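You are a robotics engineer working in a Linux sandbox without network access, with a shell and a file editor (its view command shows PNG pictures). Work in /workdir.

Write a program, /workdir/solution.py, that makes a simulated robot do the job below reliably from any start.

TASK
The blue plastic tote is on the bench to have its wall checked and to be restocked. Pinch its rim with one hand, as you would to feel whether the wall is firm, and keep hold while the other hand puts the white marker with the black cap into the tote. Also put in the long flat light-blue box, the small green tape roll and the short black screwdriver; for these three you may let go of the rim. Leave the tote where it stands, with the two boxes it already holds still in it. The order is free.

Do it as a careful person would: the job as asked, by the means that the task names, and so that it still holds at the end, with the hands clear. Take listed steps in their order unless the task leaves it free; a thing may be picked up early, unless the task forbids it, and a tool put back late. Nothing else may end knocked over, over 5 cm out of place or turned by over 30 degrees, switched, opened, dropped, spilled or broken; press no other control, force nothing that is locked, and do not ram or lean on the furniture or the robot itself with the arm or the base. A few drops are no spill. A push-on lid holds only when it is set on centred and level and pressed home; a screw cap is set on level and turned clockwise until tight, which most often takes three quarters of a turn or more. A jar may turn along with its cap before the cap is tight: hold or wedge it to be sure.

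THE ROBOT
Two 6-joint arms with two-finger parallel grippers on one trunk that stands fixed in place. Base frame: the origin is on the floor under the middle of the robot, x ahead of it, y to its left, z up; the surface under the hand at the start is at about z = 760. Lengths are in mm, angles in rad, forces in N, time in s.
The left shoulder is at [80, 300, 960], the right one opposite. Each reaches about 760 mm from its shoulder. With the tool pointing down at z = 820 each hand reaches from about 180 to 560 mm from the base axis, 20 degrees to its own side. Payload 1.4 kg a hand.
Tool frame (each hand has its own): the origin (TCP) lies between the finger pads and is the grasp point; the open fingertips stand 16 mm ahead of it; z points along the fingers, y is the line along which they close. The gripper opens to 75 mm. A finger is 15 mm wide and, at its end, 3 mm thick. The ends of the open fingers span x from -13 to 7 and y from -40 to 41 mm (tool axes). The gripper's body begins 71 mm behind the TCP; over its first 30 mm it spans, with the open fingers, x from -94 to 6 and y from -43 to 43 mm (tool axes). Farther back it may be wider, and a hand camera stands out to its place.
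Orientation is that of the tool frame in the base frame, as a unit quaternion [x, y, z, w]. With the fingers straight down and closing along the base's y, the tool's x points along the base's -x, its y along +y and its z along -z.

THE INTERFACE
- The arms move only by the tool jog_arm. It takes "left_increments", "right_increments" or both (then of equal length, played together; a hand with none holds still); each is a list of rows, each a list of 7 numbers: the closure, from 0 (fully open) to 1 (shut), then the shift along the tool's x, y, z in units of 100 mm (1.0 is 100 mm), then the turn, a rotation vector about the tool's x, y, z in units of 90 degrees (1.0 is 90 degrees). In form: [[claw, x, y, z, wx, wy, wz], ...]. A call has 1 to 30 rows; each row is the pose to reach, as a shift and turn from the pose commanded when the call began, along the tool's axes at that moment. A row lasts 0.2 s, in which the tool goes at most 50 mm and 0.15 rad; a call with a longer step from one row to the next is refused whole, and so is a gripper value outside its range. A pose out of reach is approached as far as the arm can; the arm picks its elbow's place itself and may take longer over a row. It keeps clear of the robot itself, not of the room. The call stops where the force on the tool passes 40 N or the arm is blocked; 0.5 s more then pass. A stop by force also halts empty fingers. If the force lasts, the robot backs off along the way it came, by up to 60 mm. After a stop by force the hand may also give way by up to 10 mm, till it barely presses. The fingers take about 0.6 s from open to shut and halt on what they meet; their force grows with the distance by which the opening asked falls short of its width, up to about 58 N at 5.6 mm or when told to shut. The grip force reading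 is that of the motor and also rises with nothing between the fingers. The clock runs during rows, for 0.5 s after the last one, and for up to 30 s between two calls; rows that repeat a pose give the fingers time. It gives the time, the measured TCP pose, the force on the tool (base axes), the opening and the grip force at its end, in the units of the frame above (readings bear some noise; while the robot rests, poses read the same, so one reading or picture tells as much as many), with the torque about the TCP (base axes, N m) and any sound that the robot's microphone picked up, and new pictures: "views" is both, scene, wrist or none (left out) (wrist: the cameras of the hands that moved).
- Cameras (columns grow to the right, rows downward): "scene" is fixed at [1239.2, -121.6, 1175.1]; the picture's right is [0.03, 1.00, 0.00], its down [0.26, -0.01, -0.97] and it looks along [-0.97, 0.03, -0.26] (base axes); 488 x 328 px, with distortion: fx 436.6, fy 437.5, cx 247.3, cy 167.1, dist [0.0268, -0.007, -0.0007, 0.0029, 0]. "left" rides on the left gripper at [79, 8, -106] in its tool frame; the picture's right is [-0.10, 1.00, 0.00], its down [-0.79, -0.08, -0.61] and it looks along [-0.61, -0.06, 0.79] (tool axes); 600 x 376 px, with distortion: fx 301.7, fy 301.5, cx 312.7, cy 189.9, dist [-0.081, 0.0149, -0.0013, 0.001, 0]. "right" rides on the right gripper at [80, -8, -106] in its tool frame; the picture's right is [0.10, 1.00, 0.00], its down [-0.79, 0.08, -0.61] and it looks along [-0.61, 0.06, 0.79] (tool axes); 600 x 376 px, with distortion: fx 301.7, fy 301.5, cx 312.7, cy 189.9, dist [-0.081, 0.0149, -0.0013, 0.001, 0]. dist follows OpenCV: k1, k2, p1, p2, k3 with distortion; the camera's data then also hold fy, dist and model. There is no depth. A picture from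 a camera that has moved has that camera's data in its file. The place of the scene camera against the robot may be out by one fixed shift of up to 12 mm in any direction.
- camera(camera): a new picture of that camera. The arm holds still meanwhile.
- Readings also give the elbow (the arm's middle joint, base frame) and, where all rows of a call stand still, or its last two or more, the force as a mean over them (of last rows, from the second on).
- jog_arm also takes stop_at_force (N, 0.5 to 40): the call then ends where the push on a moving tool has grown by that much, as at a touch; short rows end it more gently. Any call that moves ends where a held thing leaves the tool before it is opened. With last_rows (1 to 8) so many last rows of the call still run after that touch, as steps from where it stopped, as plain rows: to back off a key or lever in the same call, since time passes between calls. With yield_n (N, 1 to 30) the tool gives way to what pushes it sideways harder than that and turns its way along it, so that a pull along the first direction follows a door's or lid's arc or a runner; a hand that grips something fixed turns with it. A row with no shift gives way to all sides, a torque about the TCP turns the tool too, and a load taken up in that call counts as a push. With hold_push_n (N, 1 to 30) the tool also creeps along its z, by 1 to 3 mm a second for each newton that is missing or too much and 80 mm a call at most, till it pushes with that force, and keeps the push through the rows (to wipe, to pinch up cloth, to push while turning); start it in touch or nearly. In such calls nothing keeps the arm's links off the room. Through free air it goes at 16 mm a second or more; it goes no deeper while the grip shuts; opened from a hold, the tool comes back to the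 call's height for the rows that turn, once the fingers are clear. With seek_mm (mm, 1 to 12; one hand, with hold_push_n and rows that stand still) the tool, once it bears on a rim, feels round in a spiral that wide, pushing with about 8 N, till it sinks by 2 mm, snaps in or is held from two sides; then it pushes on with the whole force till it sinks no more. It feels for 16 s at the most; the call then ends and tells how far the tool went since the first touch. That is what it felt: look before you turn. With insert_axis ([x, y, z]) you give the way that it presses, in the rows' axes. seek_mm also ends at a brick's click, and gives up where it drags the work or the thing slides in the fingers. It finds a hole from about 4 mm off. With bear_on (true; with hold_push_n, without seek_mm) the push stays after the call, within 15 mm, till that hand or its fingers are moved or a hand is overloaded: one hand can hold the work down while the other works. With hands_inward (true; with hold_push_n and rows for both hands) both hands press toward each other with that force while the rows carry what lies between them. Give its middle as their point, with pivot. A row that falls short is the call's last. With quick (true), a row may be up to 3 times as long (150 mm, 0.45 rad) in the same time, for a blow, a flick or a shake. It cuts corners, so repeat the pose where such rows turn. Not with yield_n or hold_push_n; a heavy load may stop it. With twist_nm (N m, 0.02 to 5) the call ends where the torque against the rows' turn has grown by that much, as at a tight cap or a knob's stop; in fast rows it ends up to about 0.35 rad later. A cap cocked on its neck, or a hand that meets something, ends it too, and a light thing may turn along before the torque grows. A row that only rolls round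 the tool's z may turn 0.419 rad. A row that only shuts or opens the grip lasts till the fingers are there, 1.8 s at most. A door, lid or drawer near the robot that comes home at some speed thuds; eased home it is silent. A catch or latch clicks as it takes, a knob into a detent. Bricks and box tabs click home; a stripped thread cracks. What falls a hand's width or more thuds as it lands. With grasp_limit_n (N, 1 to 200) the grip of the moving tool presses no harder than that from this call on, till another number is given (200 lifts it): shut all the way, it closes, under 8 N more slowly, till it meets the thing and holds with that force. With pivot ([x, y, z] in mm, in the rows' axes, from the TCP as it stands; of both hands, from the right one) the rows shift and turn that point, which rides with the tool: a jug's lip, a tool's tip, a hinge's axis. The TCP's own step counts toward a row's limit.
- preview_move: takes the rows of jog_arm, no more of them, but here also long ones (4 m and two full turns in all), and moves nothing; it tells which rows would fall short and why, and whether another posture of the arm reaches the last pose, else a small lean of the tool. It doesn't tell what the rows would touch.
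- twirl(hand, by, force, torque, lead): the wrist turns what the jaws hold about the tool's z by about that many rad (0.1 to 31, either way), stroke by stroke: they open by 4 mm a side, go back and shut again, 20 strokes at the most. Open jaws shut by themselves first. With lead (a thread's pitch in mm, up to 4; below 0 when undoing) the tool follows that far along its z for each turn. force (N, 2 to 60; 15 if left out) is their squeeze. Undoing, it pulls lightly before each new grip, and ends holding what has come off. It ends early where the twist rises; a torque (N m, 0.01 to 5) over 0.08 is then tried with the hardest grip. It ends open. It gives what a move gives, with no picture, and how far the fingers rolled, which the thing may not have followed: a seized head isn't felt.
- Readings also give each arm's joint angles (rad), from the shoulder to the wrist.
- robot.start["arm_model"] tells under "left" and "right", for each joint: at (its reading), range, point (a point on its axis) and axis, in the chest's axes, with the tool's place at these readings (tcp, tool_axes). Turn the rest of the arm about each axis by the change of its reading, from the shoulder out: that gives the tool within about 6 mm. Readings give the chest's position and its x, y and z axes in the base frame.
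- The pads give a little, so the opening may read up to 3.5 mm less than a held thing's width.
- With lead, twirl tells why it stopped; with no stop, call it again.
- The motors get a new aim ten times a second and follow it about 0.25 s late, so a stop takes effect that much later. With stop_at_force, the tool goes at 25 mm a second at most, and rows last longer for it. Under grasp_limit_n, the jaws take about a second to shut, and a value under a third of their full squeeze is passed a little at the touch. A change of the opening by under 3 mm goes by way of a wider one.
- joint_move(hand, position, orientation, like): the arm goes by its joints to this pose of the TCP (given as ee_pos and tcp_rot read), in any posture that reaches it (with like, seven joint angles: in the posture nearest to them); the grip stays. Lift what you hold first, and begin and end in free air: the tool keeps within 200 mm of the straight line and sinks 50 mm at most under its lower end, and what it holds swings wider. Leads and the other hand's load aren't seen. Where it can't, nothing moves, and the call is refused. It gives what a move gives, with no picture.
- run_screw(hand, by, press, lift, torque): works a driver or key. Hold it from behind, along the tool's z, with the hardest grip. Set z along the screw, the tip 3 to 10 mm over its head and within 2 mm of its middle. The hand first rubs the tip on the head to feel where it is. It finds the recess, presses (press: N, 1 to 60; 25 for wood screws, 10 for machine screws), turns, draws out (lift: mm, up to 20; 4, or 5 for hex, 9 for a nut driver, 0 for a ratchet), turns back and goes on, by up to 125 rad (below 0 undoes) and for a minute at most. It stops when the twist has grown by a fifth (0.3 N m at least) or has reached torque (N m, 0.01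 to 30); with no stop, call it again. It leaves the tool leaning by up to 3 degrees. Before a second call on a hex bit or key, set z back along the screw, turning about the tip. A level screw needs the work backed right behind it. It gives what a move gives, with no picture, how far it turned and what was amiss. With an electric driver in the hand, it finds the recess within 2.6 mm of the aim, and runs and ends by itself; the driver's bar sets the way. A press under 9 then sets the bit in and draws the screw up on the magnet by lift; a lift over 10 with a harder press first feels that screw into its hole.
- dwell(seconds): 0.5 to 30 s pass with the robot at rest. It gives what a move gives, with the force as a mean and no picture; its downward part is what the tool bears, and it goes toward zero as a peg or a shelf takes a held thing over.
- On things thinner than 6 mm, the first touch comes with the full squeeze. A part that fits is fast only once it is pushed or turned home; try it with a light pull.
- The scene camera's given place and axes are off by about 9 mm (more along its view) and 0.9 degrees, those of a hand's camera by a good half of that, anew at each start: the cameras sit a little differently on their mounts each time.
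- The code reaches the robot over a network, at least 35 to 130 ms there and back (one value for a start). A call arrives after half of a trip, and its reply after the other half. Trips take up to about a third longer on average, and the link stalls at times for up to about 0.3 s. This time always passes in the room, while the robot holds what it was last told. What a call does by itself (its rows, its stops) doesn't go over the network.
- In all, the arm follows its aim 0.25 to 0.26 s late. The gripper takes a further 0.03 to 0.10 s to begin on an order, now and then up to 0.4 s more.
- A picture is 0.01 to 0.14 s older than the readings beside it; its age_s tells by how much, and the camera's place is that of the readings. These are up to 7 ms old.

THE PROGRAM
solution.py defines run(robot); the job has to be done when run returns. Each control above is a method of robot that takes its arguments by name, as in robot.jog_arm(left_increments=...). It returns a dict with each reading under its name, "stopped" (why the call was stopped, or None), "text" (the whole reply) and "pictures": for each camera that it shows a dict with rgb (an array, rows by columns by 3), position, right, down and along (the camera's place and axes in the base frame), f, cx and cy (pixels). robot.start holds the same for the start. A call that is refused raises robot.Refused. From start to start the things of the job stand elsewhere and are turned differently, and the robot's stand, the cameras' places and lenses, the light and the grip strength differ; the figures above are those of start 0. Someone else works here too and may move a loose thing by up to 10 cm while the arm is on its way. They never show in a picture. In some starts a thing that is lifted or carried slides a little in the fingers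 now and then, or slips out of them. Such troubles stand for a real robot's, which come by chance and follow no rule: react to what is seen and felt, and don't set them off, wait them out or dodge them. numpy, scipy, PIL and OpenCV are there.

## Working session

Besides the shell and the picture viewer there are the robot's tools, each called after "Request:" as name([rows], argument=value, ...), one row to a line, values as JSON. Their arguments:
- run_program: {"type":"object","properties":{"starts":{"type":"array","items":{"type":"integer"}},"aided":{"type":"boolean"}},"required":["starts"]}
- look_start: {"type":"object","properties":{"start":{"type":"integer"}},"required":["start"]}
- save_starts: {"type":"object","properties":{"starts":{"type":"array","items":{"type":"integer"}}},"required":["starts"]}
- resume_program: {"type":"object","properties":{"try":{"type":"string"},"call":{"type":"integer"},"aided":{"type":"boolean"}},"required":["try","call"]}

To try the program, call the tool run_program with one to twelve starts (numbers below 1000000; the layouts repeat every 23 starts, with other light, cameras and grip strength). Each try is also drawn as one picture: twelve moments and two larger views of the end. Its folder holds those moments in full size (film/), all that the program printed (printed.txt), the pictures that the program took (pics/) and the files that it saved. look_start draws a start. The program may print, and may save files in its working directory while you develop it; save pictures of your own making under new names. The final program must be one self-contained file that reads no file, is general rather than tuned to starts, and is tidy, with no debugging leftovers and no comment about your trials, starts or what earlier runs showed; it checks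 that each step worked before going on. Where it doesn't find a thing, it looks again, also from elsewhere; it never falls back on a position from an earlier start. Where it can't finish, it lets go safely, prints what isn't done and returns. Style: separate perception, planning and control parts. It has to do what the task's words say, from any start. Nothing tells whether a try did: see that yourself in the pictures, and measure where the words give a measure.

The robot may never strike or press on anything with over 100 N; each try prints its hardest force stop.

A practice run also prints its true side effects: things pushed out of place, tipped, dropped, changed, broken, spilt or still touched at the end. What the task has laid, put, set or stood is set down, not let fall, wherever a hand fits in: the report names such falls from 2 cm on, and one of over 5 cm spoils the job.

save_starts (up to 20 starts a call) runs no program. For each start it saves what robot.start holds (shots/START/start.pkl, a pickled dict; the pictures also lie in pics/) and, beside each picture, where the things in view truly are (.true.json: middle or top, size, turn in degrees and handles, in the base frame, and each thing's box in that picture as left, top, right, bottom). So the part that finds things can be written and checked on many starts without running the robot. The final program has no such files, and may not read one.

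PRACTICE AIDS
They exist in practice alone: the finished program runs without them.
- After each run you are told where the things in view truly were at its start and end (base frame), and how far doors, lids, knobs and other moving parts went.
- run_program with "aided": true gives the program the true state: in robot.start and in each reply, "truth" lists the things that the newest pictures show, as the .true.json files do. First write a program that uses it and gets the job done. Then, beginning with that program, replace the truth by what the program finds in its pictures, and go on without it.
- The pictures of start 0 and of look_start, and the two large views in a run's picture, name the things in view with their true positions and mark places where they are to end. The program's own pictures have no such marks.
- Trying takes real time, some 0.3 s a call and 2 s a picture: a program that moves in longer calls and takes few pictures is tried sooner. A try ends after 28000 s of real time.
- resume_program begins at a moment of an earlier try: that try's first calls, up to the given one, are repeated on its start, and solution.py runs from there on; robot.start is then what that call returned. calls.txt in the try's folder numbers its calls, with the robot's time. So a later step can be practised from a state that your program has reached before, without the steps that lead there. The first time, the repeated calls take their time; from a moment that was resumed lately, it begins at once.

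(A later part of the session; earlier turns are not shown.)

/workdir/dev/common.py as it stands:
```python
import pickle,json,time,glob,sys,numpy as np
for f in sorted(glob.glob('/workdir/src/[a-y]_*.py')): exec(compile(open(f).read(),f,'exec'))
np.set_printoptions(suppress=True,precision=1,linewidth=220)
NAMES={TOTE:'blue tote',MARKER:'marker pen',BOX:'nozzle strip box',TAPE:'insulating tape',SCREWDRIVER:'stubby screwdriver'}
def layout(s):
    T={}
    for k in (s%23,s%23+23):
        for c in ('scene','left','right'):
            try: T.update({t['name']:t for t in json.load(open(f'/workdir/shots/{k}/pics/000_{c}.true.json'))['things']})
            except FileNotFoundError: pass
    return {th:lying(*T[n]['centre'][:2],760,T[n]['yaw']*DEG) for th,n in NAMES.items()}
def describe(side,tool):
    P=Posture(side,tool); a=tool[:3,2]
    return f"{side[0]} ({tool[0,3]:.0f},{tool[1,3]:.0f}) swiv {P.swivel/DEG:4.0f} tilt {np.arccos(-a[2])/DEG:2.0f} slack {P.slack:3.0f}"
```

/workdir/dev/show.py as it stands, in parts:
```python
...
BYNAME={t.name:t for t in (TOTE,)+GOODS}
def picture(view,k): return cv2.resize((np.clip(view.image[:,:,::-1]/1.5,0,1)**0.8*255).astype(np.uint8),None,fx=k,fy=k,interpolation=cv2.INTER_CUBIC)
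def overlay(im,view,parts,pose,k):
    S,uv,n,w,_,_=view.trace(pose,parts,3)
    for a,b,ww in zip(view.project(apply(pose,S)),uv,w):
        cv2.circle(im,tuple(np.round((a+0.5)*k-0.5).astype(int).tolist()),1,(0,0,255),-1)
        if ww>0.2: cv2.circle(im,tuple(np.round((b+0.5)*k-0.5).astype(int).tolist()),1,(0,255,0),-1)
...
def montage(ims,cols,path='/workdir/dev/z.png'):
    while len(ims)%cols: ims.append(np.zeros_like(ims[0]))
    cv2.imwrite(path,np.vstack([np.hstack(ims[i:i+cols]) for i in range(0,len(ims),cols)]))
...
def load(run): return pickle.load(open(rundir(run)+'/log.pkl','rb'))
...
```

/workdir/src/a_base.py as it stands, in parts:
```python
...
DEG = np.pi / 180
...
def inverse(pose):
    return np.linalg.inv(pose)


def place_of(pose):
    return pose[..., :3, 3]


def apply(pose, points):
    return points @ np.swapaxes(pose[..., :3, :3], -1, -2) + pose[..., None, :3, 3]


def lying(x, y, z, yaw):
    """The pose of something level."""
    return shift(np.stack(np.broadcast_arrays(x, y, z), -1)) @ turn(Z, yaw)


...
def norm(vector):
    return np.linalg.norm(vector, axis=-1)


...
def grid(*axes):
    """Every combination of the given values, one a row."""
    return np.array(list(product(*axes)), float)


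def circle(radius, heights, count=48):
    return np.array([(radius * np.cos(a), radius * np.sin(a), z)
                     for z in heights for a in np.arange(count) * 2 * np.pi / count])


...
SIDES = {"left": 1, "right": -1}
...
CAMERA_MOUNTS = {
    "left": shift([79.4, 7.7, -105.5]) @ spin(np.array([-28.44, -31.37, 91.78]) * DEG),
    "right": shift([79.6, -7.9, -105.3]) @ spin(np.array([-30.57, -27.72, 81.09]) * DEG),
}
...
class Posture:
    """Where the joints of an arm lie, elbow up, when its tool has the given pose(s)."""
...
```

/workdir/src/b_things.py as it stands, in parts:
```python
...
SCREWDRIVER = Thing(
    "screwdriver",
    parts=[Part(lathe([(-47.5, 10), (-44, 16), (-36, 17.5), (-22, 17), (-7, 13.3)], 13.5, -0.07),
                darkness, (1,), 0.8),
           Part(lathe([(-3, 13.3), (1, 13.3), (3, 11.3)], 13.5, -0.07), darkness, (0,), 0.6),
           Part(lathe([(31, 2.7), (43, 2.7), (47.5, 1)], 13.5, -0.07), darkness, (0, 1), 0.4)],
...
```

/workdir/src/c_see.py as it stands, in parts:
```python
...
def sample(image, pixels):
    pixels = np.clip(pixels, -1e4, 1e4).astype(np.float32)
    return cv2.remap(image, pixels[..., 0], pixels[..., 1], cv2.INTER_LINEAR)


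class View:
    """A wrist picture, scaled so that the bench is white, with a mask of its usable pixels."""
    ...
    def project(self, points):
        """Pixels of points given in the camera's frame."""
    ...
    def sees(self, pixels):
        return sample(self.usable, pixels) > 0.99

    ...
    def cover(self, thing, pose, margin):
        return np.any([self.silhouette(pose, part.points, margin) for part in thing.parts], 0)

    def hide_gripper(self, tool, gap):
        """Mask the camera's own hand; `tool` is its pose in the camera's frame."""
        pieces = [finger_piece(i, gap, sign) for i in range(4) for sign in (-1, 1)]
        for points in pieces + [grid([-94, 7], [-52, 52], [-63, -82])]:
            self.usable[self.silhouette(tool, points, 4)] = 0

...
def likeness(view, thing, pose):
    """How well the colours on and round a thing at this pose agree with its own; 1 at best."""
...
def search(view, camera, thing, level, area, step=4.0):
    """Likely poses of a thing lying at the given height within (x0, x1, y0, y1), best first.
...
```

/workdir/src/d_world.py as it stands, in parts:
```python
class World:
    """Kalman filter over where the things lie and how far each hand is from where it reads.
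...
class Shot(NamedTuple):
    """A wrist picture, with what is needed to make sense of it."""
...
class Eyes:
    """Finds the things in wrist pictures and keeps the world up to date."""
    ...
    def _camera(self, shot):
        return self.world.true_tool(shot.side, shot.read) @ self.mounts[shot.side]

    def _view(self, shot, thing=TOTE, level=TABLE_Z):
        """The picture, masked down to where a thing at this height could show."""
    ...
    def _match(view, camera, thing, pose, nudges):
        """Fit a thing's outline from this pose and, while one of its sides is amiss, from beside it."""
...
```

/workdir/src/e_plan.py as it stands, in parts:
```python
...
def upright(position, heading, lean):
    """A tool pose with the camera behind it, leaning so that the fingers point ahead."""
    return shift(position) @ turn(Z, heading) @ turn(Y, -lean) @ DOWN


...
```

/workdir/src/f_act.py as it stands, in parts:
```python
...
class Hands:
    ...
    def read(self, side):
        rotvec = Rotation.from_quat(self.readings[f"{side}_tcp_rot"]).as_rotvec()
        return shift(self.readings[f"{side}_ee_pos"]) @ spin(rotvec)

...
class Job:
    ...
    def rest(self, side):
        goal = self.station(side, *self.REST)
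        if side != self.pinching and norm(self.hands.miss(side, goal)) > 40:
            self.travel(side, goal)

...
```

```bash
cd /workdir && sed 's/  */ /g' runs/008_start20/trace.txt | cut -c1-170 | sed -n 30,215p
```

```text
 SEE screwdri at [ 541. -467. 760.] -109 err [ 38. -12.] 0 s0.93 w0.86 v0.94
 obs6 left hand err [-4. 7. -6.] [-1.5 -1.6 -2.6] change [ 2. -0. 5.] [ 0.7 0.3 -0.3]
 SEE light-bl at [500. 279. 760.] 77 err [10. 11.] 2 s0.69 w0.52 v1.00
 obs7 left hand err [-5. 8. -5.] [-1. -1.5 -2.8] change [1. 0. 1.] [0. 0.4 0.1]
 SEE light-bl at [497. 281. 760.] 77 err [ 7. 13.] 2 s0.70 w0.55 v1.00
 SEE tape rol at [339. 354. 760.] -2 err [4. 8.] -61 s1.00 w1.00 v0.63
 obs8 left hand err [-4. 6. -5.] [-0.1 -1.5 -2.7] change [ 1. 0. -1.] [0.4 0.3 0.2]
 SEE marker at [ 510. -205. 760.] -11 err [16. 0.] 0 s0.98 w0.96 v1.00
 SEE light-bl at [500. 276. 760.] 76 err [10. 8.] 1 s0.80 w0.79 v0.53
 SEE tape rol at [341. 353. 760.] -2 err [6. 7.] -61 s0.85 w0.62 v1.00
 obs9 right hand err [ -5. -3. -11.] [ 0.8 -2. -2.2] change [3. 1. 5.] [-0.6 1.9 0.1]
 SEE marker at [ 506. -211. 760.] -12 err [12. -6.] -1 s0.98 w0.97 v1.00
 SEE screwdri at [ 515. -474. 760.] -112 err [ 12. -19.] -3 s0.82 w0.73 v1.00
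 obs10 right hand err [ -5. -7. -14.] [ 0.5 -2.3 -0.7] change [ 2. -5. -2.] [0.4 0. 1.2] blue
 SEE marker at [ 504. -212. 760.] -12 err [10. -7.] -1 s0.98 w0.96 v1.00
 SEE screwdri at [ 512. -473. 760.] -112 err [ 9. -18.] -3 s0.80 w0.75 v1.00
 obs11 right hand err [ -3. -5. -12.] [-0.5 -2.2 -0.6] change [0. 1. 0.] [-0.4 0.1 -0. ]
== pinch_rim 
 #17 t42.5 l n12 d[-167.8 -276.3 123.7] -> [463.4, 61.1, 913.4] gap 75.1 ff 0.0 F [-9.2, 6.6, -1.7] 
 SEE blue tot at [433. -32. 760.] 91 err [17. 3.] -0 s0.98 w0.95 v0.40
 obs12 left hand err [-14. 2. 1.] [ 0. -1.2 -1.2] change [-3. -4. 11.] [-0.5 0.4 0.1]
 #19 t44.7 l n3 d[-29.9 2.6 36.9] -> [501.3, 63.6, 891.7] gap 38.1 ff 0.1 F [-5.1, 2.9, -1.6] 
 SEE blue tot at [433. -32. 760.] 91 err [17. 3.] -0 s1.00 w1.00 v0.39
 obs13 left hand err [-14. 2. 1.] [-0.1 -1.3 -1.2] change [ 0. -2. 1.] [-0. -0. -0.1]
 #21 t46.4 l n1 d[ 3.6 2.1 16.1] -> [504.8, 63.4, 873.6] gap 38.1 ff 0.1 F [2.5, -2.1, 2.7] 
 #22 t47.2 l n1 d[4. 2.4 6.6] -> [501.9, 66.8, 861.5] gap 38.1 ff 0.0 F [-6.2, 3.8, -0.6] 
 #23 t48.3 l n1 d[ 2.5 -1. 11.4] F -> [504.4, 65.8, 855.3] gap 38.1 ff 0.1 F [2.6, -2.4, 1.0] 
 SEE blue tot at [432. -31. 760.] 91 err [16. 4.] 0 s0.98 w0.84 v0.35
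 obs14 left hand err [-15. 2. 3.] [-0.1 -1.1 -1.2] change [-1. 0. 2.] [-0.1 0.2 -0. ]
 #25 t50.1 l n1 d[6.3 0.4 7. ] F -> [500.7, 67.1, 844.5] gap 38.1 ff 0.1 F [0.6, -0.9, 0.7] 
 #26 t51.0 l n1 d[-0.7 -1.1 -1.6] F -> [500.8, 67.3, 844.7] gap 38.1 ff 0.0 F [3.1, -2.0, -0.1] 
 #27 t54.2 l n4 d[0. 0. 0.] -> [501.4, 67.1, 843.1] gap 11.5 ff 21.1 F [-1.3, 0.7, -0.3] 
== plan 
== pick_up marker right cost 2.3 spot [ 2.5 -22. ] -90 tilt 25 slack 118 goal [447.2 -34. 845. ]
 #28 t60.8 r n8 d[-123.5 144.1 120.3] -> [418.1, -195.9, 911.4] gap 75.1 ff 0.1 F [-5.6, -2.7, -1.4] 
 SEE marker at [ 507. -208. 760.] -11 err [13. -3.] -0 s0.91 w0.91 v1.00
 obs15 right hand err [-10. -2. -6.] [-1.1 -1.5 -1.1] change [1. 0. 7.] [-0.1 0.7 -0.4] scre
 #30 t63.5 r n6 d[-40.5 10.3 115.3] -> [497.3, -195.9, 816.8] gap 42.1 ff 0.0 F [-1.1, 0.4, 0.7] 
 SEE marker at [ 508. -206. 760.] -11 err [14. -1.] -0 s0.96 w0.90 v0.71
 obs16 right hand err [-12. 1. -4.] [-1. -1.7 -1.2] change [2. 2. 3.] [-0. 0. -0.2]
 #32 t65.2 r n1 d[ 9.4 -8.9 12.6] -> [488.4, -204.4, 801.6] gap 42.1 ff 0.1 F [1.9, 2.0, 1.8] 
 #33 t66.0 r n1 d[1.1 1.3 9.1] -> [488.7, -204.5, 792.7] gap 42.1 ff 0.0 F [-1.0, 0.4, 1.3] 
 #34 t67.3 r n1 d[ 4. 1.2 15.5] F -> [491.3, -203.7, 775.4] gap 42.1 ff 0.1 F [0.5, 0.4, 2.1] 
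 SEE marker at [ 509. -206. 760.] -11 err [15. -1.] 0 s0.89 w0.79 v1.00
 obs17 right hand err [-14. 1. -1.] [-0.9 -2. -1.3] change [-1. 0. 3.] [ 0. -0.2 -0.1]
 #36 t69.0 r n1 d[ 3. -0.3 0.1] F -> [490.9, -203.7, 774.9] gap 42.1 ff 0.1 F [1.0, 0.9, 1.9] 
 #37 t71.9 r n4 d[0. 0. 0.] -> [490.6, -204.5, 774.6] gap 15.8 ff 26.0 F [-1.1, 0.5, 1.9] 
 #38 t73.3 r n4 d[ -38.6 0.3 -107.5] -> [488.8, -205.0, 875.9] gap 15.8 ff 25.6 F [-1.0, 0.2, -3.5] 
== set_down marker right cost 2.3 spot [ 2.5 -22. ] -90 tilt 25 slack 114 goal [449.8 -30.8 845. ]
 #39 t75.2 r n6 d[ 79.4 157.5 -31.7] -> [443.2, -36.3, 884.0] gap 15.7 ff 24.9 F [1.1, 0.5, 0.2] 
 in hand marker [-5.3 0.2 0.2] [-0. 2.4 0.1]
 SEE blue tot at [433. -30. 760.] 91 err [17. 4.] 0 s1.00 w1.00 v0.35
 obs18 right hand err [-14. 4. 2.] [-0.9 -1.6 -1.9] change [-1. -1. 7.] [ 0.3 0.3 -0.2]
 #41 t76.9 r n1 d[ 4.4 -0.2 2.8] -> [441.3, -35.1, 879.9] gap 15.7 ff 25.2 F [4.0, 3.4, 0.1] 
 #42 t77.8 r n1 d[ 3.9 -2.3 6.6] -> [437.9, -35.4, 872.1] gap 15.7 ff 25.1 F [-1.9, -2.3, 0.0] 
 #43 t79.2 r n1 d[ 4. -4.9 16.9] F -> [439.6, -33.8, 864.6] gap 15.7 ff 25.0 F [0.2, 0.3, 2.0] 
!! something is in the way in the tote
== put_back 
 #44 t80.2 r n1 d[ -8.4 7.6 -23.2] -> [436.1, -35.1, 874.7] gap 15.7 ff 25.3 F [-0.4, -1.4, -3.2] 
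 #45 t81.0 r n1 d[ -4.8 4.4 -14.3] -> [436.9, -34.7, 890.6] gap 15.7 ff 25.0 F [-4.5, -3.4, -4.0] 
 #46 t82.8 r n6 d[ -65.7 -163. -20. ] -> [492.7, -200.1, 897.2] gap 15.8 ff 24.5 F [-3.6, -0.7, -0.7] 
 #47 t84.2 r n4 d[33.7 -6. 88.5] -> [490.2, -202.0, 803.1] gap 15.8 ff 23.9 F [2.9, 0.9, 0.9] 
 #48 t85.6 r n1 d[ 5.9 -1.4 18.1] F -> [491.0, -203.5, 784.2] gap 15.8 ff 24.9 F [0.4, 1.6, 2.0] 
 #49 t86.6 r n1 d[ 3.8 -0.3 7.3] F -> [490.2, -203.6, 776.8] gap 15.8 ff 24.8 F [1.0, 0.3, 2.4] 
== release 
 #50 t88.0 r n2 d[0. 0. 0.] -> [490.3, -203.6, 776.9] gap 28.5 ff 0.0 F [-4.7, 0.0, 1.0] 
 #51 t89.2 r n3 d[-11.8 0.1 -32.5] -> [485.5, -205.0, 796.9] gap 28.5 ff 0.0 F [-1.3, 0.9, -3.2] 
 #52 t90.8 r n5 d[ -38.9 -0.8 -114.7] -> [490.5, -206.2, 918.7] gap 28.5 ff 0.0 F [-1.7, 0.8, -3.0] 
 #53 t93.3 r n9 d[ 127.5 -170.5 -145.7] -> [293.3, -337.7, 1027.4] gap 74.7 ff 0.0 F [1.6, 1.7, 0.5] 
 #55 t95.7 r n5 d[-35.5 76.5 15.9] -> [358.4, -285.7, 1019.3] gap 74.7 ff 0.0 F [-5.6, -0.9, -3.8] 
 #57 t98.3 r n6 d[ 65.1 84. -26.5] -> [296.0, -199.1, 1022.2] gap 74.7 ff 0.1 F [5.3, 0.1, 3.7] 
 #59 t101.0 r n5 d[-102.1 65.7 81.8] -> [360.1, -75.1, 983.4] gap 74.7 ff 0.0 F [-5.8, -4.9, -3.7] 
 #61 t104.4 r n10 d[ 182.1 -200.7 -47.8] -> [272.1, -332.6, 994.3] gap 74.7 ff 0.1 F [3.7, 2.2, 1.5] 
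 DISCOVER marker FOUND | q0.94 s1.00 w1.00 v1.00 l0.88 at [ 504. -210. 759.] -11 err [11. -5.] 0 | q0.28 s0.56 w0.45 v0.75 l0.62 at [ 529. -103. 823.] -89 err [ 36. 102.]
 SEE blue tot at [434. -30. 760.] 91 err [18. 5.] 0 s0.90 w0.86 v0.17
 SEE marker at [ 510. -206. 760.] -10 err [17. -1.] 1 s1.00 w1.00 v1.00
 obs19 right hand err [-10. 0. -9.] [-0.8 -2.6 -1.9] change [-1. 2. -3.] [-0.3 -0.7 -0.5]
 SEE blue tot at [434. -29. 760.] 91 err [18. 6.] 0 s0.86 w0.79 v0.29
 SEE marker at [ 509. -206. 760.] -11 err [16. -1.] 0 s0.98 w0.96 v1.00
 obs20 right hand err [-11. -5. -7.] [-0.4 -2.3 -1.6] change [ 2. -3. 1.] [-0.1 0.4 0.5] scre
 no blue tot at [434. -29. 760.] 91 err [18. 6.] 0 s0.63 w0.28 v0.82
 SEE marker at [ 508. -206. 760.] -11 err [15. -1.] 0 s0.98 w0.96 v1.00
 obs21 right hand err [-8. -7. -7.] [ 0.4 -1.7 -1.7] change [2. 0. 0.] [0.2 0.6 0.1] tape
 SEE blue tot at [431. -32. 760.] 91 err [15. 3.] 0 s1.00 w1.00 v0.55
 SEE marker at [ 509. -206. 760.] -11 err [16. -1.] 0 s0.97 w0.93 v0.96
 obs22 right hand err [-12. -2. -4.] [-0. -1.5 -1.3] change [-4. 2. 3.] [0.5 0.2 0.2] tape
== plan 
== pick_up marker right cost 2.9 spot [-60. 22.] -90 tilt 10 slack 82 goal [405.7 -92.6 845. ]
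 #62 t112.0 r n8 d[-159.8 143.5 98.2] -> [446.2, -196.5, 927.9] gap 74.7 ff 0.0 F [-7.6, -1.9, -1.6] 
 SEE marker at [ 509. -206. 760.] -11 err [16. -1.] 0 s0.98 w0.97 v1.00
 obs23 right hand err [-13. 1. -4.] [-0.8 -1.9 -1.5] change [-1. 1. -0.] [-0.1 -0.2 -0.1] scre
 #64 t114.6 r n5 d[-27.7 1.8 116.8] -> [491.7, -198.9, 820.2] gap 46.8 ff 0.0 F [2.0, 1.0, 1.8] 
 SEE marker at [ 509. -206. 760.] -11 err [16. -1.] 0 s0.95 w0.93 v0.89
 obs24 right hand err [-13. 1. -5.] [-0.8 -1.9 -1.5] change [ 1. 1. -1.] [-0. -0. -0.]
 #66 t116.4 r n1 d[ 1.8 -4.6 17.1] -> [489.5, -204.5, 803.1] gap 41.7 ff 0.0 F [0.0, 0.4, 2.0] 
 #67 t117.2 r n1 d[-0. 1.1 9.4] -> [489.8, -204.9, 791.1] gap 41.7 ff 0.1 F [-0.2, 0.8, 0.6] 
 #68 t118.4 r n1 d[ 1.1 1.5 13.1] F -> [491.7, -204.8, 779.5] gap 41.7 ff 0.1 F [-1.5, -0.1, 1.2] 
 SEE marker at [ 509. -206. 760.] -11 err [16. -1.] 0 s0.90 w0.81 v1.00
 obs25 right hand err [-14. 2. -3.] [-0.8 -2.1 -1.5] change [-1. 0. 1.] [ 0. -0.2 -0. ]
 #70 t120.2 r n1 d[2.7 0.6 5. ] F -> [493.2, -204.0, 775.6] gap 41.7 ff 0.0 F [1.0, 0.9, 3.1] 
 #71 t121.0 r n1 d[ 3.3 -0.5 0.8] F -> [493.0, -203.3, 775.6] gap 41.7 ff 0.1 F [4.7, 1.1, 2.8] 
 #72 t123.8 r n4 d[0. 0. 0.] -> [492.5, -203.8, 775.4] gap 16.0 ff 26.8 F [3.3, 0.8, 2.4] 
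 #73 t125.2 r n4 d[ -19. -0.4 -112.5] -> [488.5, -206.3, 871.0] gap 15.9 ff 25.5 F [-4.2, -0.4, -2.5] 
 #74 t126.1 r n1 d[ -2.5 -0.3 -18.5] -> [489.0, -205.4, 889.5] gap 15.9 ff 25.5 F [-1.8, -1.4, -2.2] 
== set_down marker right cost 2.9 spot [-60. 22.] -90 tilt 10 slack 82 goal [405.2 -92.7 845. ]
 #75 t127.7 r n5 d[117.3 87.1 -8. ] -> [394.8, -95.3, 887.2] gap 15.9 ff 24.8 F [6.9, 4.5, -0.6] 
 in hand marker [-4.9 -0.4 -1. ] [ 0.1 1.8 -0.3]
 SEE blue tot at [431. -32. 760.] 91 err [15. 3.] 0 s1.00 w1.00 v0.21
 obs26 right hand err [-13. 3. -1.] [-0.8 -1.6 -1.5] change [-0. 2. 3.] [ 0.1 0.3 -0. ]
 #77 t129.4 r n1 d[-1.9 -0.5 6.9] -> [398.1, -94.3, 886.1] gap 15.9 ff 25.7 F [-0.3, -0.6, 0.3] 
 #78 t130.3 r n1 d[ 2.9 -1.3 13.4] -> [397.8, -94.7, 875.8] gap 15.9 ff 25.5 F [-3.2, -2.4, 1.6] 
 #79 t131.7 r n1 d[ 4.1 -0.9 21. ] F -> [397.8, -97.4, 855.5] gap 15.9 ff 25.4 F [-0.6, 0.7, 1.6] 
 #80 t132.7 r n1 d[2.2 1.9 9. ] F -> [398.4, -96.2, 846.7] gap 15.9 ff 24.9 F [-0.7, 1.0, 1.7] 
== release 
 #81 t133.9 r n2 d[0. 0. 0.] -> [398.0, -96.6, 845.4] gap 28.8 ff 0.0 F [0.1, 0.6, 1.6] 
 #82 t135.1 r n3 d[ -5.7 -0.1 -34.3] -> [395.1, -97.4, 868.1] gap 28.8 ff 0.1 F [0.4, 0.2, -3.1] 
 #83 t136.2 r n2 d[ -7.6 -0.8 -53.1] -> [397.1, -98.7, 923.2] gap 28.8 ff 0.1 F [-0.7, 0.6, -2.3] 
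 #84 t137.5 r n1 d[ 27.4 2.7 -11.4] -> [371.6, -94.8, 936.4] gap 74.8 ff 0.0 F [3.2, 1.9, 1.2] 
 SEE marker at [412. -93. 826.] 1 err [14. 3.] -0 s0.97 w0.90 v1.00
 obs27 right hand err [-12. 3. -1.] [-0.8 -1.4 -1.4] change [-1. 1. 1.] [0.1 0.2 0.1] blue
 #86 t139.6 l n2 d[0. 0. 0.] -> [502.2, 66.5, 843.3] gap 38.2 ff 0.1 F [3.3, -2.2, 0.4] 
 #87 t140.8 l n3 d[-27.2 -0.7 -74.5] -> [503.2, 66.0, 916.6] gap 38.2 ff 0.0 F [-1.0, 2.1, -1.3] 
 #88 t144.1 l n13 d[ 194.8 270.4 -148.3] -> [275.3, 338.0, 1004.7] gap 74.9 ff 0.1 F [5.2, -1.7, 2.3] 
== plan 
 #89 t146.8 r n9 d[ 90.5 -243. -72.8] -> [269.2, -333.5, 993.5] gap 74.8 ff 0.0 F [3.1, 1.1, 0.2] 
== pick_up light-blue box left cost 3.2 spot [48. 0.] -90 tilt 20 slack 87 goal [423. 15.3 845.4]
 #90 t152.3 l n13 d[-183.2 -143.1 120.2] -> [470.5, 189.7, 926.0] gap 74.9 ff 0.0 F [-8.9, 4.2, -2.6] 
 SEE light-bl at [502. 273. 760.] 75 err [12. 5.] 0 s1.00 w1.00 v0.72
 obs28 left hand err [ -8. -10. -3.] [ 1.3 0.1 -1.7] change [ 1. -3. -1.] [ 0.3 0.4 -0.2] tape
 #92 t155.0 l n6 d[-34.9 1.3 125.3] -> [491.1, 258.2, 821.2] gap 66.0 ff 0.0 F [-0.1, -0.1, 2.1] 
 SEE light-bl at [502. 274. 760.] 76 err [12. 6.] 1 s1.00 w1.00 v0.59
 obs29 left hand err [ -7. -11. -3.] [ 1.1 -0.2 -1.8] change [ 2. -1. -1.] [ 0. -0. -0.]
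 #94 t156.8 l n1 d[ 0.1 4. 15.5] -> [487.8, 264.9, 807.1] gap 66.0 ff 0.0 F [-0.4, -1.0, 1.5] 
 #95 t157.6 l n1 d[ 3.4 -0.9 8.6] -> [488.9, 265.3, 799.1] gap 66.0 ff 0.0 F [-2.6, -1.2, 2.1] 
 #96 t159.0 l n1 d[ 7.5 -0.1 17.6] F -> [488.4, 265.8, 780.4] gap 66.0 ff 0.1 F [-3.1, -0.4, 2.2] 
 SEE light-bl at [502. 274. 760.] 76 err [12. 6.] 1 s0.99 w0.99 v0.57
 obs30 left hand err [ -6. -11. -3.] [ 1.1 -0.2 -1.7] change [ 1. -0. -1.] [0. 0.1 0.1]
 #98 t160.8 l n1 d[1.8 0.1 5.3] F -> [488.9, 265.3, 775.8] gap 65.9 ff 0.1 F [2.1, -0.9, 3.4] 
 #99 t163.4 l n4 d[0. 0. 0.] -> [488.4, 265.7, 775.8] gap 45.5 ff 20.6 F [2.2, -1.5, 3.5] 
 #100 t164.8 l n4 d[ -39.1 1. -106.9] -> [484.1, 265.0, 872.9] gap 45.5 ff 21.6 F [1.1, 0.1, -3.5] 
 #101 t165.6 l n1 d[ -5.6 0.7 -15.8] -> [485.8, 265.7, 889.4] gap 45.5 ff 21.5 F [-1.6, -0.8, -3.4] 
== set_down light-blue box left cost 3.2 spot [48. 0.] -90 tilt 20 slack 88 goal [421.7 16.2 845.4]
 #102 t168.7 l n12 d[246.2 1.2 -79.2] -> [416.8, 20.7, 892.1] gap 45.5 ff 21.3 F [-4.9, 5.1, -0.8] 
 in hand light-blue box [ 0.4 -0. -1.2] [ 0. -0.1 0.3]
 SEE blue tot at [429. -31. 760.] 91 err [13. 4.] 0 s0.98 w0.96 v0.34
 obs31 left hand err [-11. 2. 0.] [-0.3 -0.9 -1.7] change [1. 1. 3.] [-0.5 0.3 -0.1]
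 #104 t170.5 l n1 d[ 9.9 -5.9 10.1] -> [412.8, 14.1, 884.6] gap 45.5 ff 21.6 F [0.4, 1.0, 2.3] 
 #105 t171.3 l n1 d[ 6.4 0.8 11.9] -> [408.9, 15.6, 869.9] gap 45.5 ff 21.4 F [2.6, -2.0, 0.7] 
 #106 t172.8 l n1 d[ 3.8 -0.6 16.3] F -> [410.0, 14.9, 851.0] gap 45.5 ff 20.9 F [4.6, -2.4, -0.6] 
 #107 t173.7 l n1 d[1.5 0.3 5.7] F -> [410.4, 14.3, 845.9] gap 45.5 ff 21.8 F [-0.2, 0.3, 0.7] 
== release 
 #108 t174.9 l n2 d[0. 0. 0.] -> [410.7, 13.9, 845.1] gap 57.5 ff 0.1 F [1.1, -0.4, 0.7] 
 #109 t176.1 l n3 d[-11.9 -0.4 -32.7] -> [410.2, 14.6, 867.1] gap 57.5 ff 0.1 F [3.8, -2.5, -2.6] 
 #110 t177.1 l n2 d[-17.8 0.2 -51.1] -> [410.7, 14.8, 921.0] gap 57.5 ff 0.0 F [-2.1, 2.0, -3.7] 
 #111 t178.2 l n2 d[ 41.1 -0.4 -16.3] -> [367.0, 13.4, 927.4] gap 74.7 ff 0.0 F [5.7, -5.5, 0.6] 
 SEE light-bl at [425. 17. 826.] 2 err [11. 4.] 1 s1.00 w1.00 v0.67
 obs32 left hand err [-10. 2. 1.] [-0.2 -0.9 -1.7] change [1. 1. 2.] [-0.2 0.1 -0.1] blue mark
== plan 
== pick_up tape roll left cost 2.5 spot [-12. 66.] 180 tilt 5 slack 44 goal [363.5 -41.3 844.5]
 #113 t183.5 l n16 d[ 29.8 300.5 -12.7] -> [336.8, 312.8, 931.9] gap 74.7 ff 0.1 F [-0.3, -0.7, -0.6] 
 SEE tape rol at [343. 352. 760.] -3 err [8. 6.] -62 s1.00 w1.00 v1.00
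 obs33 left hand err [-7. -8. -3.] [ 1.2 -0.5 -1.5] change [ 1. -2. 1.] [ 0.3 0.2 -0. ]
 #115 t186.0 l n5 d[-19.1 6.2 113.5] -> [332.6, 343.4, 823.3] gap 74.7 ff 0.1 F [0.7, 0.6, 1.8] 
 SEE tape rol at [343. 352. 760.] -3 err [8. 6.] -62 s1.00 w1.00 v1.00
 obs34 left hand err [-8. -9. -2.] [ 1. -0.6 -1.5] change [-0. -0. 1.] [ 0. 0. -0.]
 #117 t187.8 l n1 d[ 3.5 -1.2 15.4] -> [333.8, 339.8, 808.4] gap 74.7 ff 0.1 F [-1.6, 1.2, 2.3] 
 #118 t188.6 l n1 d[-0.3 0.4 9.7] -> [333.9, 339.5, 799.1] gap 74.7 ff 0.1 F [-1.0, 1.0, 0.0] 
 #119 t189.9 l n1 d[ 0.1 0.5 17.2] F -> [332.0, 340.6, 780.7] gap 74.7 ff 0.0 F [1.3, -0.2, 2.6] 
 SEE tape rol at [343. 352. 760.] -3 err [8. 6.] -62 s0.99 w0.94 v0.94
 obs35 left hand err [-8. -9. -2.] [ 1. -0.5 -1.6] change [-0. 0. -0.] [ 0. 0.1 -0. ]
 #121 t191.6 l n1 d[ 0.1 -1.3 4. ] F -> [331.1, 339.8, 776.0] gap 74.7 ff 0.0 F [-2.1, -0.5, 1.4] 
 #122 t192.4 l n1 d[-0.9 -2.1 -0.6] F -> [333.5, 341.0, 776.2] gap 74.7 ff 0.0 F [-1.1, -0.3, 0.4] 
 #123 t194.6 l n4 d[0. 0. 0.] -> [333.5, 341.4, 776.3] gap 61.4 ff 26.2 F [-1.9, -0.5, 0.6] 
 #124 t196.1 l n4 d[ -9.6 0.4 -114.7] -> [334.6, 340.6, 887.0] gap 61.4 ff 26.4 F [0.0, -0.9, -3.0] 
== set_down tape roll left cost 2.5 spot [-12. 66.] 180 tilt 5 slack 44 goal [363.4 -41.3 844.5]
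 #125 t200.7 l n20 d[280.6 -37.8 -19.6] -> [352.2, 60.2, 889.5] gap 61.4 ff 25.8 F [-6.8, 7.2, -1.7] 
 #126 t202.7 l n7 d[-73. -67.1 6.4] -> [357.8, -38.8, 887.8] gap 61.4 ff 26.7 F [-7.3, 9.4, -1.8] 
 in hand tape roll [-0.5 0.1 0.5] [ 0.1 -0.6 0. ]
 SEE blue tot at [429. -31. 760.] 91 err [13. 4.] 0 s0.94 w0.84 v0.24
 obs36 left hand err [ 2. 11. -0.] [-1.2 -0.2 -1.6] change [1. 2. 4.] [-0.1 0.5 -0.2]
 #128 t204.5 l n1 d[-3.7 -5.8 8.7] -> [353.4, -44.7, 882.4] gap 61.4 ff 25.7 F [-5.1, 6.6, -1.0] 
 #129 t205.4 l n1 d[ 2.4 -1.2 10.9] -> [351.7, -43.2, 871.0] gap 61.4 ff 26.1 F [2.5, -2.3, 1.2] 
 #130 t206.7 l n1 d[ 1.6 0.6 17.6] F -> [351.6, -43.2, 855.3] gap 61.4 ff 26.4 F [-0.5, 0.1, 1.2] 
 #131 t207.8 l n1 d[ 1.2 0.5 10.1] F -> [352.2, -43.0, 844.5] gap 61.4 ff 25.5 F [-0.1, 0.5, 1.7] 
== release 
 #132 t208.8 l n2 d[0. 0. 0.] -> [352.0, -43.1, 844.6] gap 74.0 ff 0.1 F [-0.4, -0.6, 2.5] 
```

```bash
cd /workdir && cat > dev/cover.py <<'EOF'
exec(open('/workdir/dev/show.py').read())
log=load('8.0'); pics={o['shot'][0]:o['shot'][1] for o in log['obs']}
def station(side,x,y,z,h,l): return upright([x,y*SIDES[side],z],h*SIDES[side]*DEG,l*DEG)
side='left'
v=View(pics[side],1); v.hide_gripper(inverse(CAMERA_MOUNTS[side]),75)
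xs=np.arange(260,740,20); ys=np.arange(-60,700,20)
P=grid(xs,ys,[770])
def cov(st):
    T=station(side,*st); cam=T@CAMERA_MOUNTS[side]
    ok=np.ones(len(P),bool)
    for d in circle(45,[0],8).tolist()+[[0,0,0]]:
        q=apply(inverse(cam),P+d); px=v.project(q)[None]; ok&=v.sees(px)[0]&(q[:,2]>20)&(norm(q[:,:2])<1.4*q[:,2])
    return ok*300/norm(apply(inverse(cam),P))
def show(sts):
    for st in sts: print(st,round(float(Posture(side,station(side,*st)).slack)))
    C=np.array([cov(s) for s in sts]); n=(C>0).sum(0).reshape(len(xs),len(ys))
    print('     '+''.join(f'{y:<5d}' for y in ys[::5]))
    for x,r in zip(xs,n): print(f'{x:4d} '+''.join(str(k) if k else '.' for k in r))
if __name__=='__main__':
    show(Job.SURVEY)
    show(eval(sys.argv[1]))
EOF
python dev/cover.py "[(270,400,990,20,5),(380,400,1020,15,24),(380,240,1020,-10,24),(270,200,990,-25,6)]"
```

```text
(300, 340, 1030, 25, 15) 28
(370, 290, 1030, 0, 24) 51
(300, 200, 1030, -35, 22) 43
     -60  40   140  240  340  440  540  640  
 260 1111..............................11..
 280 11111...........................111111
 300 111111.......................111111111
 320 1111111....................11111111111
 340 11111111................11111111111111
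 360 111111111............11111111111111111
 380 11111111111.......11111111111111111111
 400 111111111111...11111111111111111111111
 420 11111111111121111111111111111111111111
 440 11222111222222111111111111111.....1111
 460 12222223333222211111111111111......111
 480 2222223333333333321111111111.........1
 500 2222223333333333332222222222111.......
 520 2222223333333333333222222222211111....
 540 22222333333333333322222222222111111...
 560 22222333333333332222232222222211111...
 580 222233333233333322222222222222211111..
 600 2222333222223333222222222222222111111.
 620 2222332222223332222222222222222211111.
 640 22233322222223322222221222222222211111
 660 22233222212223322222221212222222211111
 680 2223322111112322222222.111122222221111
 700 2233321111123322222222.111112222222111
 720 2233211111113222222222.111112222222111
(270, 400, 990, 20, 5) 29
(380, 400, 1020, 15, 24) 56
(380, 240, 1020, -10, 24) 56
(270, 200, 990, -25, 6) 31
     -60  40   140  240  340  440  540  640  
 260 11111111111.................1111111111
 280 1111111111111...........11111111111111
 300 111111111111111.....111111111111111111
 320 11.....11111111211111111111111.1111111
 340 .......111222222221111111111.....11111
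 360 ........11222222222211111111......1111
 380 .......112222222222222111111........11
 400 111....112222212222212221111..........
 420 11111.1122221111121111121111..........
 440 11111222222211111111111211111.......11
 460 11111222333111111.11111211111..1111111
 480 11112223333222211.11111112222211111111
 500 11122223333222221222222222222221111111
 520 11222233333333322233332222222221111111
 540 11222233343333322223333343222221111111
 560 12222233443333222223333343333222111111
 580 22222333443332222223333343333322211111
 600 22222334433332222222333343333322211111
 620 2222334443332222222233333333333221.111
 640 2211223443332222222223333333333211...1
 660 11112344333222222222233333333332111...
 680 11123334332222222211233333333332111...
 700 111233343322222221..1133333333321111..
 720 11233333322222221.....33333333332111..
```

```bash
cd /workdir && cat > dev/cover2.py <<'EOF'
__name__='x'; exec(open('/workdir/dev/cover.py').read())
c=[]
for st in grid(range(240,441,40),range(180,501,80),[980,1020,1060],range(-45,46,15),range(0,31,5)):
    po=Posture(side,station(side,*st))
    if po.slack>22 and abs(po.swivel)<40*DEG: c.append(st)
c=np.array(c); C=np.array([cov(s) for s in c]); print(len(c))
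W=((P[:,0]>=320)&(P[:,0]<=660)&(P[:,1]>=120)&(P[:,1]<=620))*1.0+0.2*((P[:,0]>=280)&(P[:,0]<=700))
def score(S): # S (...,k,n)
    S=np.sort(np.minimum(S,0.9),-2); a=S[...,-1,:]; b=S[...,-2,:]
    return ((a>0)*1.0+a+0.5*((b>0)+b))@W
rng=np.random.default_rng(0)
for k in (3,4):
  res=[]
  for t in range(6):
    idx=list(rng.integers(len(c),size=k))
    for it in range(3*k):
        j=it%k; rest=C[[i for n,i in enumerate(idx) if n!=j]]
        sc=score(np.concatenate([np.broadcast_to(rest,(len(c),)+rest.shape),C[:,None]],1)); idx[j]=sc.argmax()
    res.append((sc.max(),idx))
  s,idx=max(res); print(k,s); show([tuple(int(v) for v in c[i]) for i in idx])
EOF
time python dev/cover2.py
```

```text
1818
3 1457.9949247152977
(240, 420, 1020, 15, 15) 30
(360, 420, 980, 0, 30) 84
(240, 340, 1020, 0, 15) 26
     -60  40   140  240  340  440  540  640  
 260 ....................................11
 280 .....1111111...................1111111
 300 ....1111111111111111.....1111111111111
 320 ...11111111111111122222222222222211111
 340 ..111111112222222222222222222222222111
 360 .1111111112222222222222222222222222211
 380 11111111122222222222222222222222222221
 400 11111111222222222222222222222221111221
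 420 11111111222222222222222222222221111122
 440 11111112222222232222222211112211111111
 460 11111112222222233333232211111211111111
 480 11111122322222223322222222222231111111
 500 11111223222222223222222222222232222222
 520 11111232222222223222222222222222222222
 540 11112322222222222222222122222222222222
 560 11113222222222232222222222222222122222
 580 11232222222222222222222222222222212222
 600 12222222222222222222222222222222211222
 620 21222222222222122222222222222222221122
 640 12222222222221222222222222222222221112
 660 12222222222221211222222222222211222111
 680 2222222222221.111122222232221111122111
 700 2222222222211.111112222232221111112111
 720 222222222211.1111112222232221111111211
4 1559.9831709425694
(240, 340, 980, 15, 15) 26
(240, 260, 980, 0, 15) 28
(320, 340, 980, 30, 25) 69
(320, 340, 980, 0, 30) 51
     -60  40   140  240  340  440  540  640  
 260 ...1111.....................111111....
 280 ..111111111111.........111111111111...
 300 .111111111111111222222222111111122221.
 320 11111111222222222222222222222122222222
 340 11111112222222222222222222223322222222
 360 11111112222222222222222222322332222222
 380 11111122222222222222222233222222222222
 400 11111123222222222221213232222222222222
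 420 11111232222233332322222232222222222222
 440 11113322222223222333333334322222211222
 460 11123222222223333332333333333333221112
 480 11232222222333333332333333233322222.11
 500 122222222233433333323333333233222221..
 520 222222222233333333323333333233222222..
 540 1222222222323333333233333333232222221.
 560 12222222233233333332333333332232222221
 580 22222222232333333333333333333222222222
 600 22222222222333333332223333333222222222
 620 22222222322223333332222233223222222222
 640 22222222211222333322222222222322222222
 660 22222221212222233322222222222222222222
 680 22222222112222233322222212222222222222
 700 22222211112222233322322212222222222212
 720 22222111112222233222322212222222222221
real	0m33.700s
user	0m30.603s
sys	0m4.228s
```

```bash
cd /workdir && python dev/cover.py "[(240,400,1010,18,16),(360,380,1000,0,30),(240,290,1000,0,15),(280,200,1020,-35,22)]" | tail -29; cat dev/cand.py | head -40
```

```text
(240, 400, 1010, 18, 16) 35
(360, 380, 1000, 0, 30) 77
(240, 290, 1000, 0, 15) 34
(280, 200, 1020, -35, 22) 46
     -60  40   140  240  340  440  540  640  
 260 111122..........................111111
 280 111222211111................1111111111
 300 112222221111111111111...11111111111111
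 320 12222222211111111112222222222221111111
 340 22222222221112222222222222222222111111
 360 22222222223222222222222222222222211111
 380 22222222233322222222222222222222111111
 400 2222222223333222222222222222221111.111
 420 22222222322223322222212112222211111..1
 440 12222222332223332222211111222211111...
 460 22222223333333443222.111111222111111..
 480 2222222333333344442211.11111221111111.
 500 2222223333333344433221122222333221111.
 520 22222233333333444333311222222332222221
 540 22322333333334443333321222222233222222
 560 23223333322334443333321122222223222222
 580 22223332222234443333321122222222322222
 600 22233322222224433333321122222222222222
 620 22233322222234333333321122222222222222
 640 22333222222234333333331122222222221222
 660 22333222222233333333331122222222222122
 680 23332222222323333333331122222222222112
 700 23332222222312323333331122211112222211
 720 33332222221112223333331122211111222211
exec(open('/workdir/dev/show.py').read())
from multiprocessing import Pool
def truth_pose(o,th,last):
    for t in o['truth'] or []: last[t['name']]=t
    t=last.get(NAMES[th]); return None if t is None else lying(t['centre'][0],t['centre'][1],t['foot_top_z'][0],t['yaw']*DEG)
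def work(run):
    log=load(run); last={}; rows=[]
    for o in log['obs'][:6]: truth_pose(o,TOTE,last)
    for i,o in enumerate(log['obs']):
        truth_pose(o,TOTE,last)
        shot,v=mkview(o); cam=o['tool']@o['mount']
        if o['held'] or shot.read[2,3]<900 or TOTE.name not in o['poses']: continue
        v.hide_spheres(moved(inverse(cam),shot.other_arm)); us=v.usable.copy()
        tote=Eyes._cover(v,TOTE,inverse(cam)@o['poses'][TOTE.name],2)
        for th in (TOTE,)+GOODS:
            P=truth_pose(o,th,last)
            if P is None: continue
            for level in (760,826)[:1 if th is TOTE else 2]:
                if level==826 and not o['wanted']==[th.name]: continue
                v.usable=us if th is TOTE else us*(~tote if level==760 else tote)
                here=abs(P[2,3]-level)<20
                for Q,ncc in search(v,cam,th,level,Eyes.BENCH_AREA):
                    f=Eyes._fit(v,cam,th,Q); W=cam@f.pose
                    ang=0 if th.round else abs(np.sin((yaw_of(W)-yaw_of(P))/(1 if th in(TOTE,BOX) else 2)))
                    ok=here and norm(W[:2,3]-P[:2,3])<38 and ang<.3
                    rows.append(dict(run=run,i=i,th=th.name,level=level,ok=ok,ncc=ncc,fit=tuple(f),like=likeness(v,th,f.pose),W=W,d=norm(W[:2,3]-P[:2,3]),
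                        cues=th.cue(sample(v.image,v.project(apply(f.pose,th.probes[:,:3]))[None]))[0],seen=v.sees(v.project(apply(f.pose,th.probes[:,:3]))[None])[0]))
    return rows
if __name__=='__main__':
    with Pool(2) as p: R=sum(p.map(work,sys.argv[1:],1),[])
    pickle.dump(R,open('/workdir/dev/cand.pkl','wb'))
```

```bash
cd /workdir && cat > dev/replay.py <<'EOF'
__name__0=__name__; __name__='x'
exec(open('/workdir/dev/show.py').read())
__name__=__name__0
def restore(log,i):
    o=log['obs'][i]; w=World(); w.state,w.covariance=o['before'][0].copy(),o['before'][1].copy()
    w.levels={BYNAME[n]:l for n,l in o['before'][2].items()}; e=Eyes(w)
    for p in log['obs']:
        e.mounts[p['shot'][0]]=p['mount']; e.bench_colours[p['shot'][0]]=p['bench']
    return w,e,Shot(*o['shot'])
def truths(log,upto):
    last={}
    for o in log['obs'][:upto+1]:
        for t in o['truth'] or []: last[t['name']]=t
    return {th:lying(*last[n]['centre'][:2],last[n]['foot_top_z'][0],last[n]['yaw']*DEG) for th,n in NAMES.items() if n in last}
EOF
cat > dev/t2.py <<'EOF'
exec(open('/workdir/dev/replay.py').read())
np.set_printoptions(precision=2)
ims=[]
for run in ('8.18','8.0','8.11','8.20'):
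  log=load(run); T=truths(log,5)
  for i in range(3,6):
    w,e,shot=restore(log,i); th=SCREWDRIVER; v=e._view(shot,th); cam=e._camera(shot)
    for Q in search(v,cam,th,760,Eyes.BENCH_AREA):
        f=e._match(v,cam,th,Q,e.NUDGES[:1]); W=cam@f.pose
        if norm(W[:2,3]-T[th][:2,3])<45:
            px=v.project(apply(f.pose,th.probes[:,:3]))[None]
            print(run,i,f'{f.support:.2f} {f.weakest:.2f} {f.in_view:.2f} l{likeness(v,th,f.pose):.2f}',th.cue(sample(v.image,px))[0])
            k=5; c=v.project(place_of(f.pose)); im=picture(v,k); overlay(im,v,th.parts,f.pose,k)
            for p in px[0]: cv2.circle(im,tuple(((p+.5)*k).astype(int).tolist()),3,(255,0,0),-1)
            im=cv2.copyMakeBorder(im,300,300,300,300,0); x,y=(c*k+300).astype(int); ims.append(im[y-170:y+170,x-200:x+200])
montage(ims[:9],3)
EOF
python dev/t2.py
```

```text
8.18 4 0.41 0.30 0.60 l0.66 [ 0.89  0.14  0.83  0.88  0.86  0.81  0.75  0.74  3.    3.    0.23  0.01  3.    0.02  3.    0.05  3.   -0.06  0.77  0.11  3.    3.  ]
8.18 4 0.91 0.89 0.71 l0.09 [0.32 3.   0.7  0.87 0.74 0.89 0.82 1.08 1.63 1.86 0.08 3.   0.04 3.   0.16 0.29 0.09 0.24 0.18 3.   0.11 0.13]
8.18 5 0.91 0.75 1.00 l0.11 [ 0.67  1.06  0.7   1.01  0.72  1.02  0.81  1.21  1.58  1.7   0.03  0.23  0.01  0.17  0.04  0.19  0.01  0.09  0.03  0.07 -0.    0.01]
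8.0 4 0.87 0.43 0.93 l0.68 [ 1.03  0.62  0.94  0.56  0.97  0.63  0.97  0.65  1.05  0.92  0.15 -0.06  0.22 -0.03  0.11 -0.01 -0.03 -0.11 -0.    0.7   3.    3.  ]
8.0 4 0.66 0.47 1.00 l0.28 [ 0.61  0.93  0.63  0.96  0.57  0.98  0.61  1.11  0.26  0.36 -0.03  0.21 -0.06  0.17  0.19 -0.01  0.13  0.17  0.06  0.63 -0.05  0.12]
8.0 5 0.93 0.83 1.00 l0.61 [ 0.93  0.58  0.86  0.51  0.89  0.6   0.88  0.65  0.87  0.89  0.08 -0.13  0.23 -0.08  0.12 -0.05 -0.06 -0.17  0.02  0.6  -0.18 -0.2 ]
8.0 5 0.67 0.55 1.00 l0.22 [ 0.58  1.04  0.56  0.98  0.51  0.9   0.59  0.92  0.27  0.19 -0.07  0.09 -0.11  0.06  0.46 -0.07 -0.02  0.29  0.36  0.46  0.03 -0.08]
8.11 4 0.97 0.90 1.00 l0.53 [ 0.96  0.89  0.71  0.54  0.77  0.68  0.77  0.75  0.38  0.99  0.   -0.05 -0.07 -0.14  0.01  0.3  -0.1  -0.15  0.59  0.42 -0.19 -0.18]
8.11 4 0.57 0.27 1.00 l0.09 [ 0.71  0.79  0.7   0.71  0.61  0.59  0.88  0.92 -0.16 -0.15 -0.15 -0.05 -0.09  0.13 -0.01  0.21 -0.14 -0.16  0.59  0.12 -0.16 -0.16]
8.11 5 0.96 0.92 1.00 l0.82 [ 1.07  1.02  0.91  0.61  0.96  0.77  0.93  0.83  0.64  0.7   0.12  0.03  0.06 -0.02  0.1   0.23 -0.   -0.05  0.46  0.37 -0.07 -0.06]
8.11 5 0.54 0.45 1.00 l0.11 [ 0.85  0.85  0.69  0.95  0.64  0.99  1.08  1.05 -0.06 -0.08 -0.02  0.06  0.07  0.09  0.06 -0.01 -0.05 -0.08  0.71  0.72 -0.08 -0.08]
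8.20 4 0.32 0.25 0.79 l0.64 [ 0.61  0.61  1.16  0.59  1.23  1.04  0.92  1.21 -0.15  3.    0.2  -0.05  0.03  0.39 -0.11 -0.13  1.87 -0.15  0.13  0.3   3.    3.  ]
8.20 4 0.25 0.30 1.00 l0.59 [ 1.13  1.27  1.14  1.2   0.76  0.65  0.62  0.64  0.93  1.04  0.02  0.07  0.64  0.06 -0.07  0.13  0.09  0.46 -0.08 -0.07 -0.12  0.05]
8.20 5 0.69 0.57 1.00 l0.60 [ 1.3   0.85  1.16  0.8   1.11  0.66  1.04  0.58  0.52  0.59  0.05  0.59 -0.01  0.75  0.02 -0.08  0.01 -0.18  0.02 -0.01 -0.2  -0.2 ]
8.20 5 0.47 0.36 1.00 l0.10 [ 0.59  1.07  0.65  1.08  0.78  1.13  0.73  1.26 -0.11 -0.11  0.6  -0.02  0.55  0.13 -0.08 -0.08 -0.11 -0.14  0.01  0.4  -0.04 -0.09]
```

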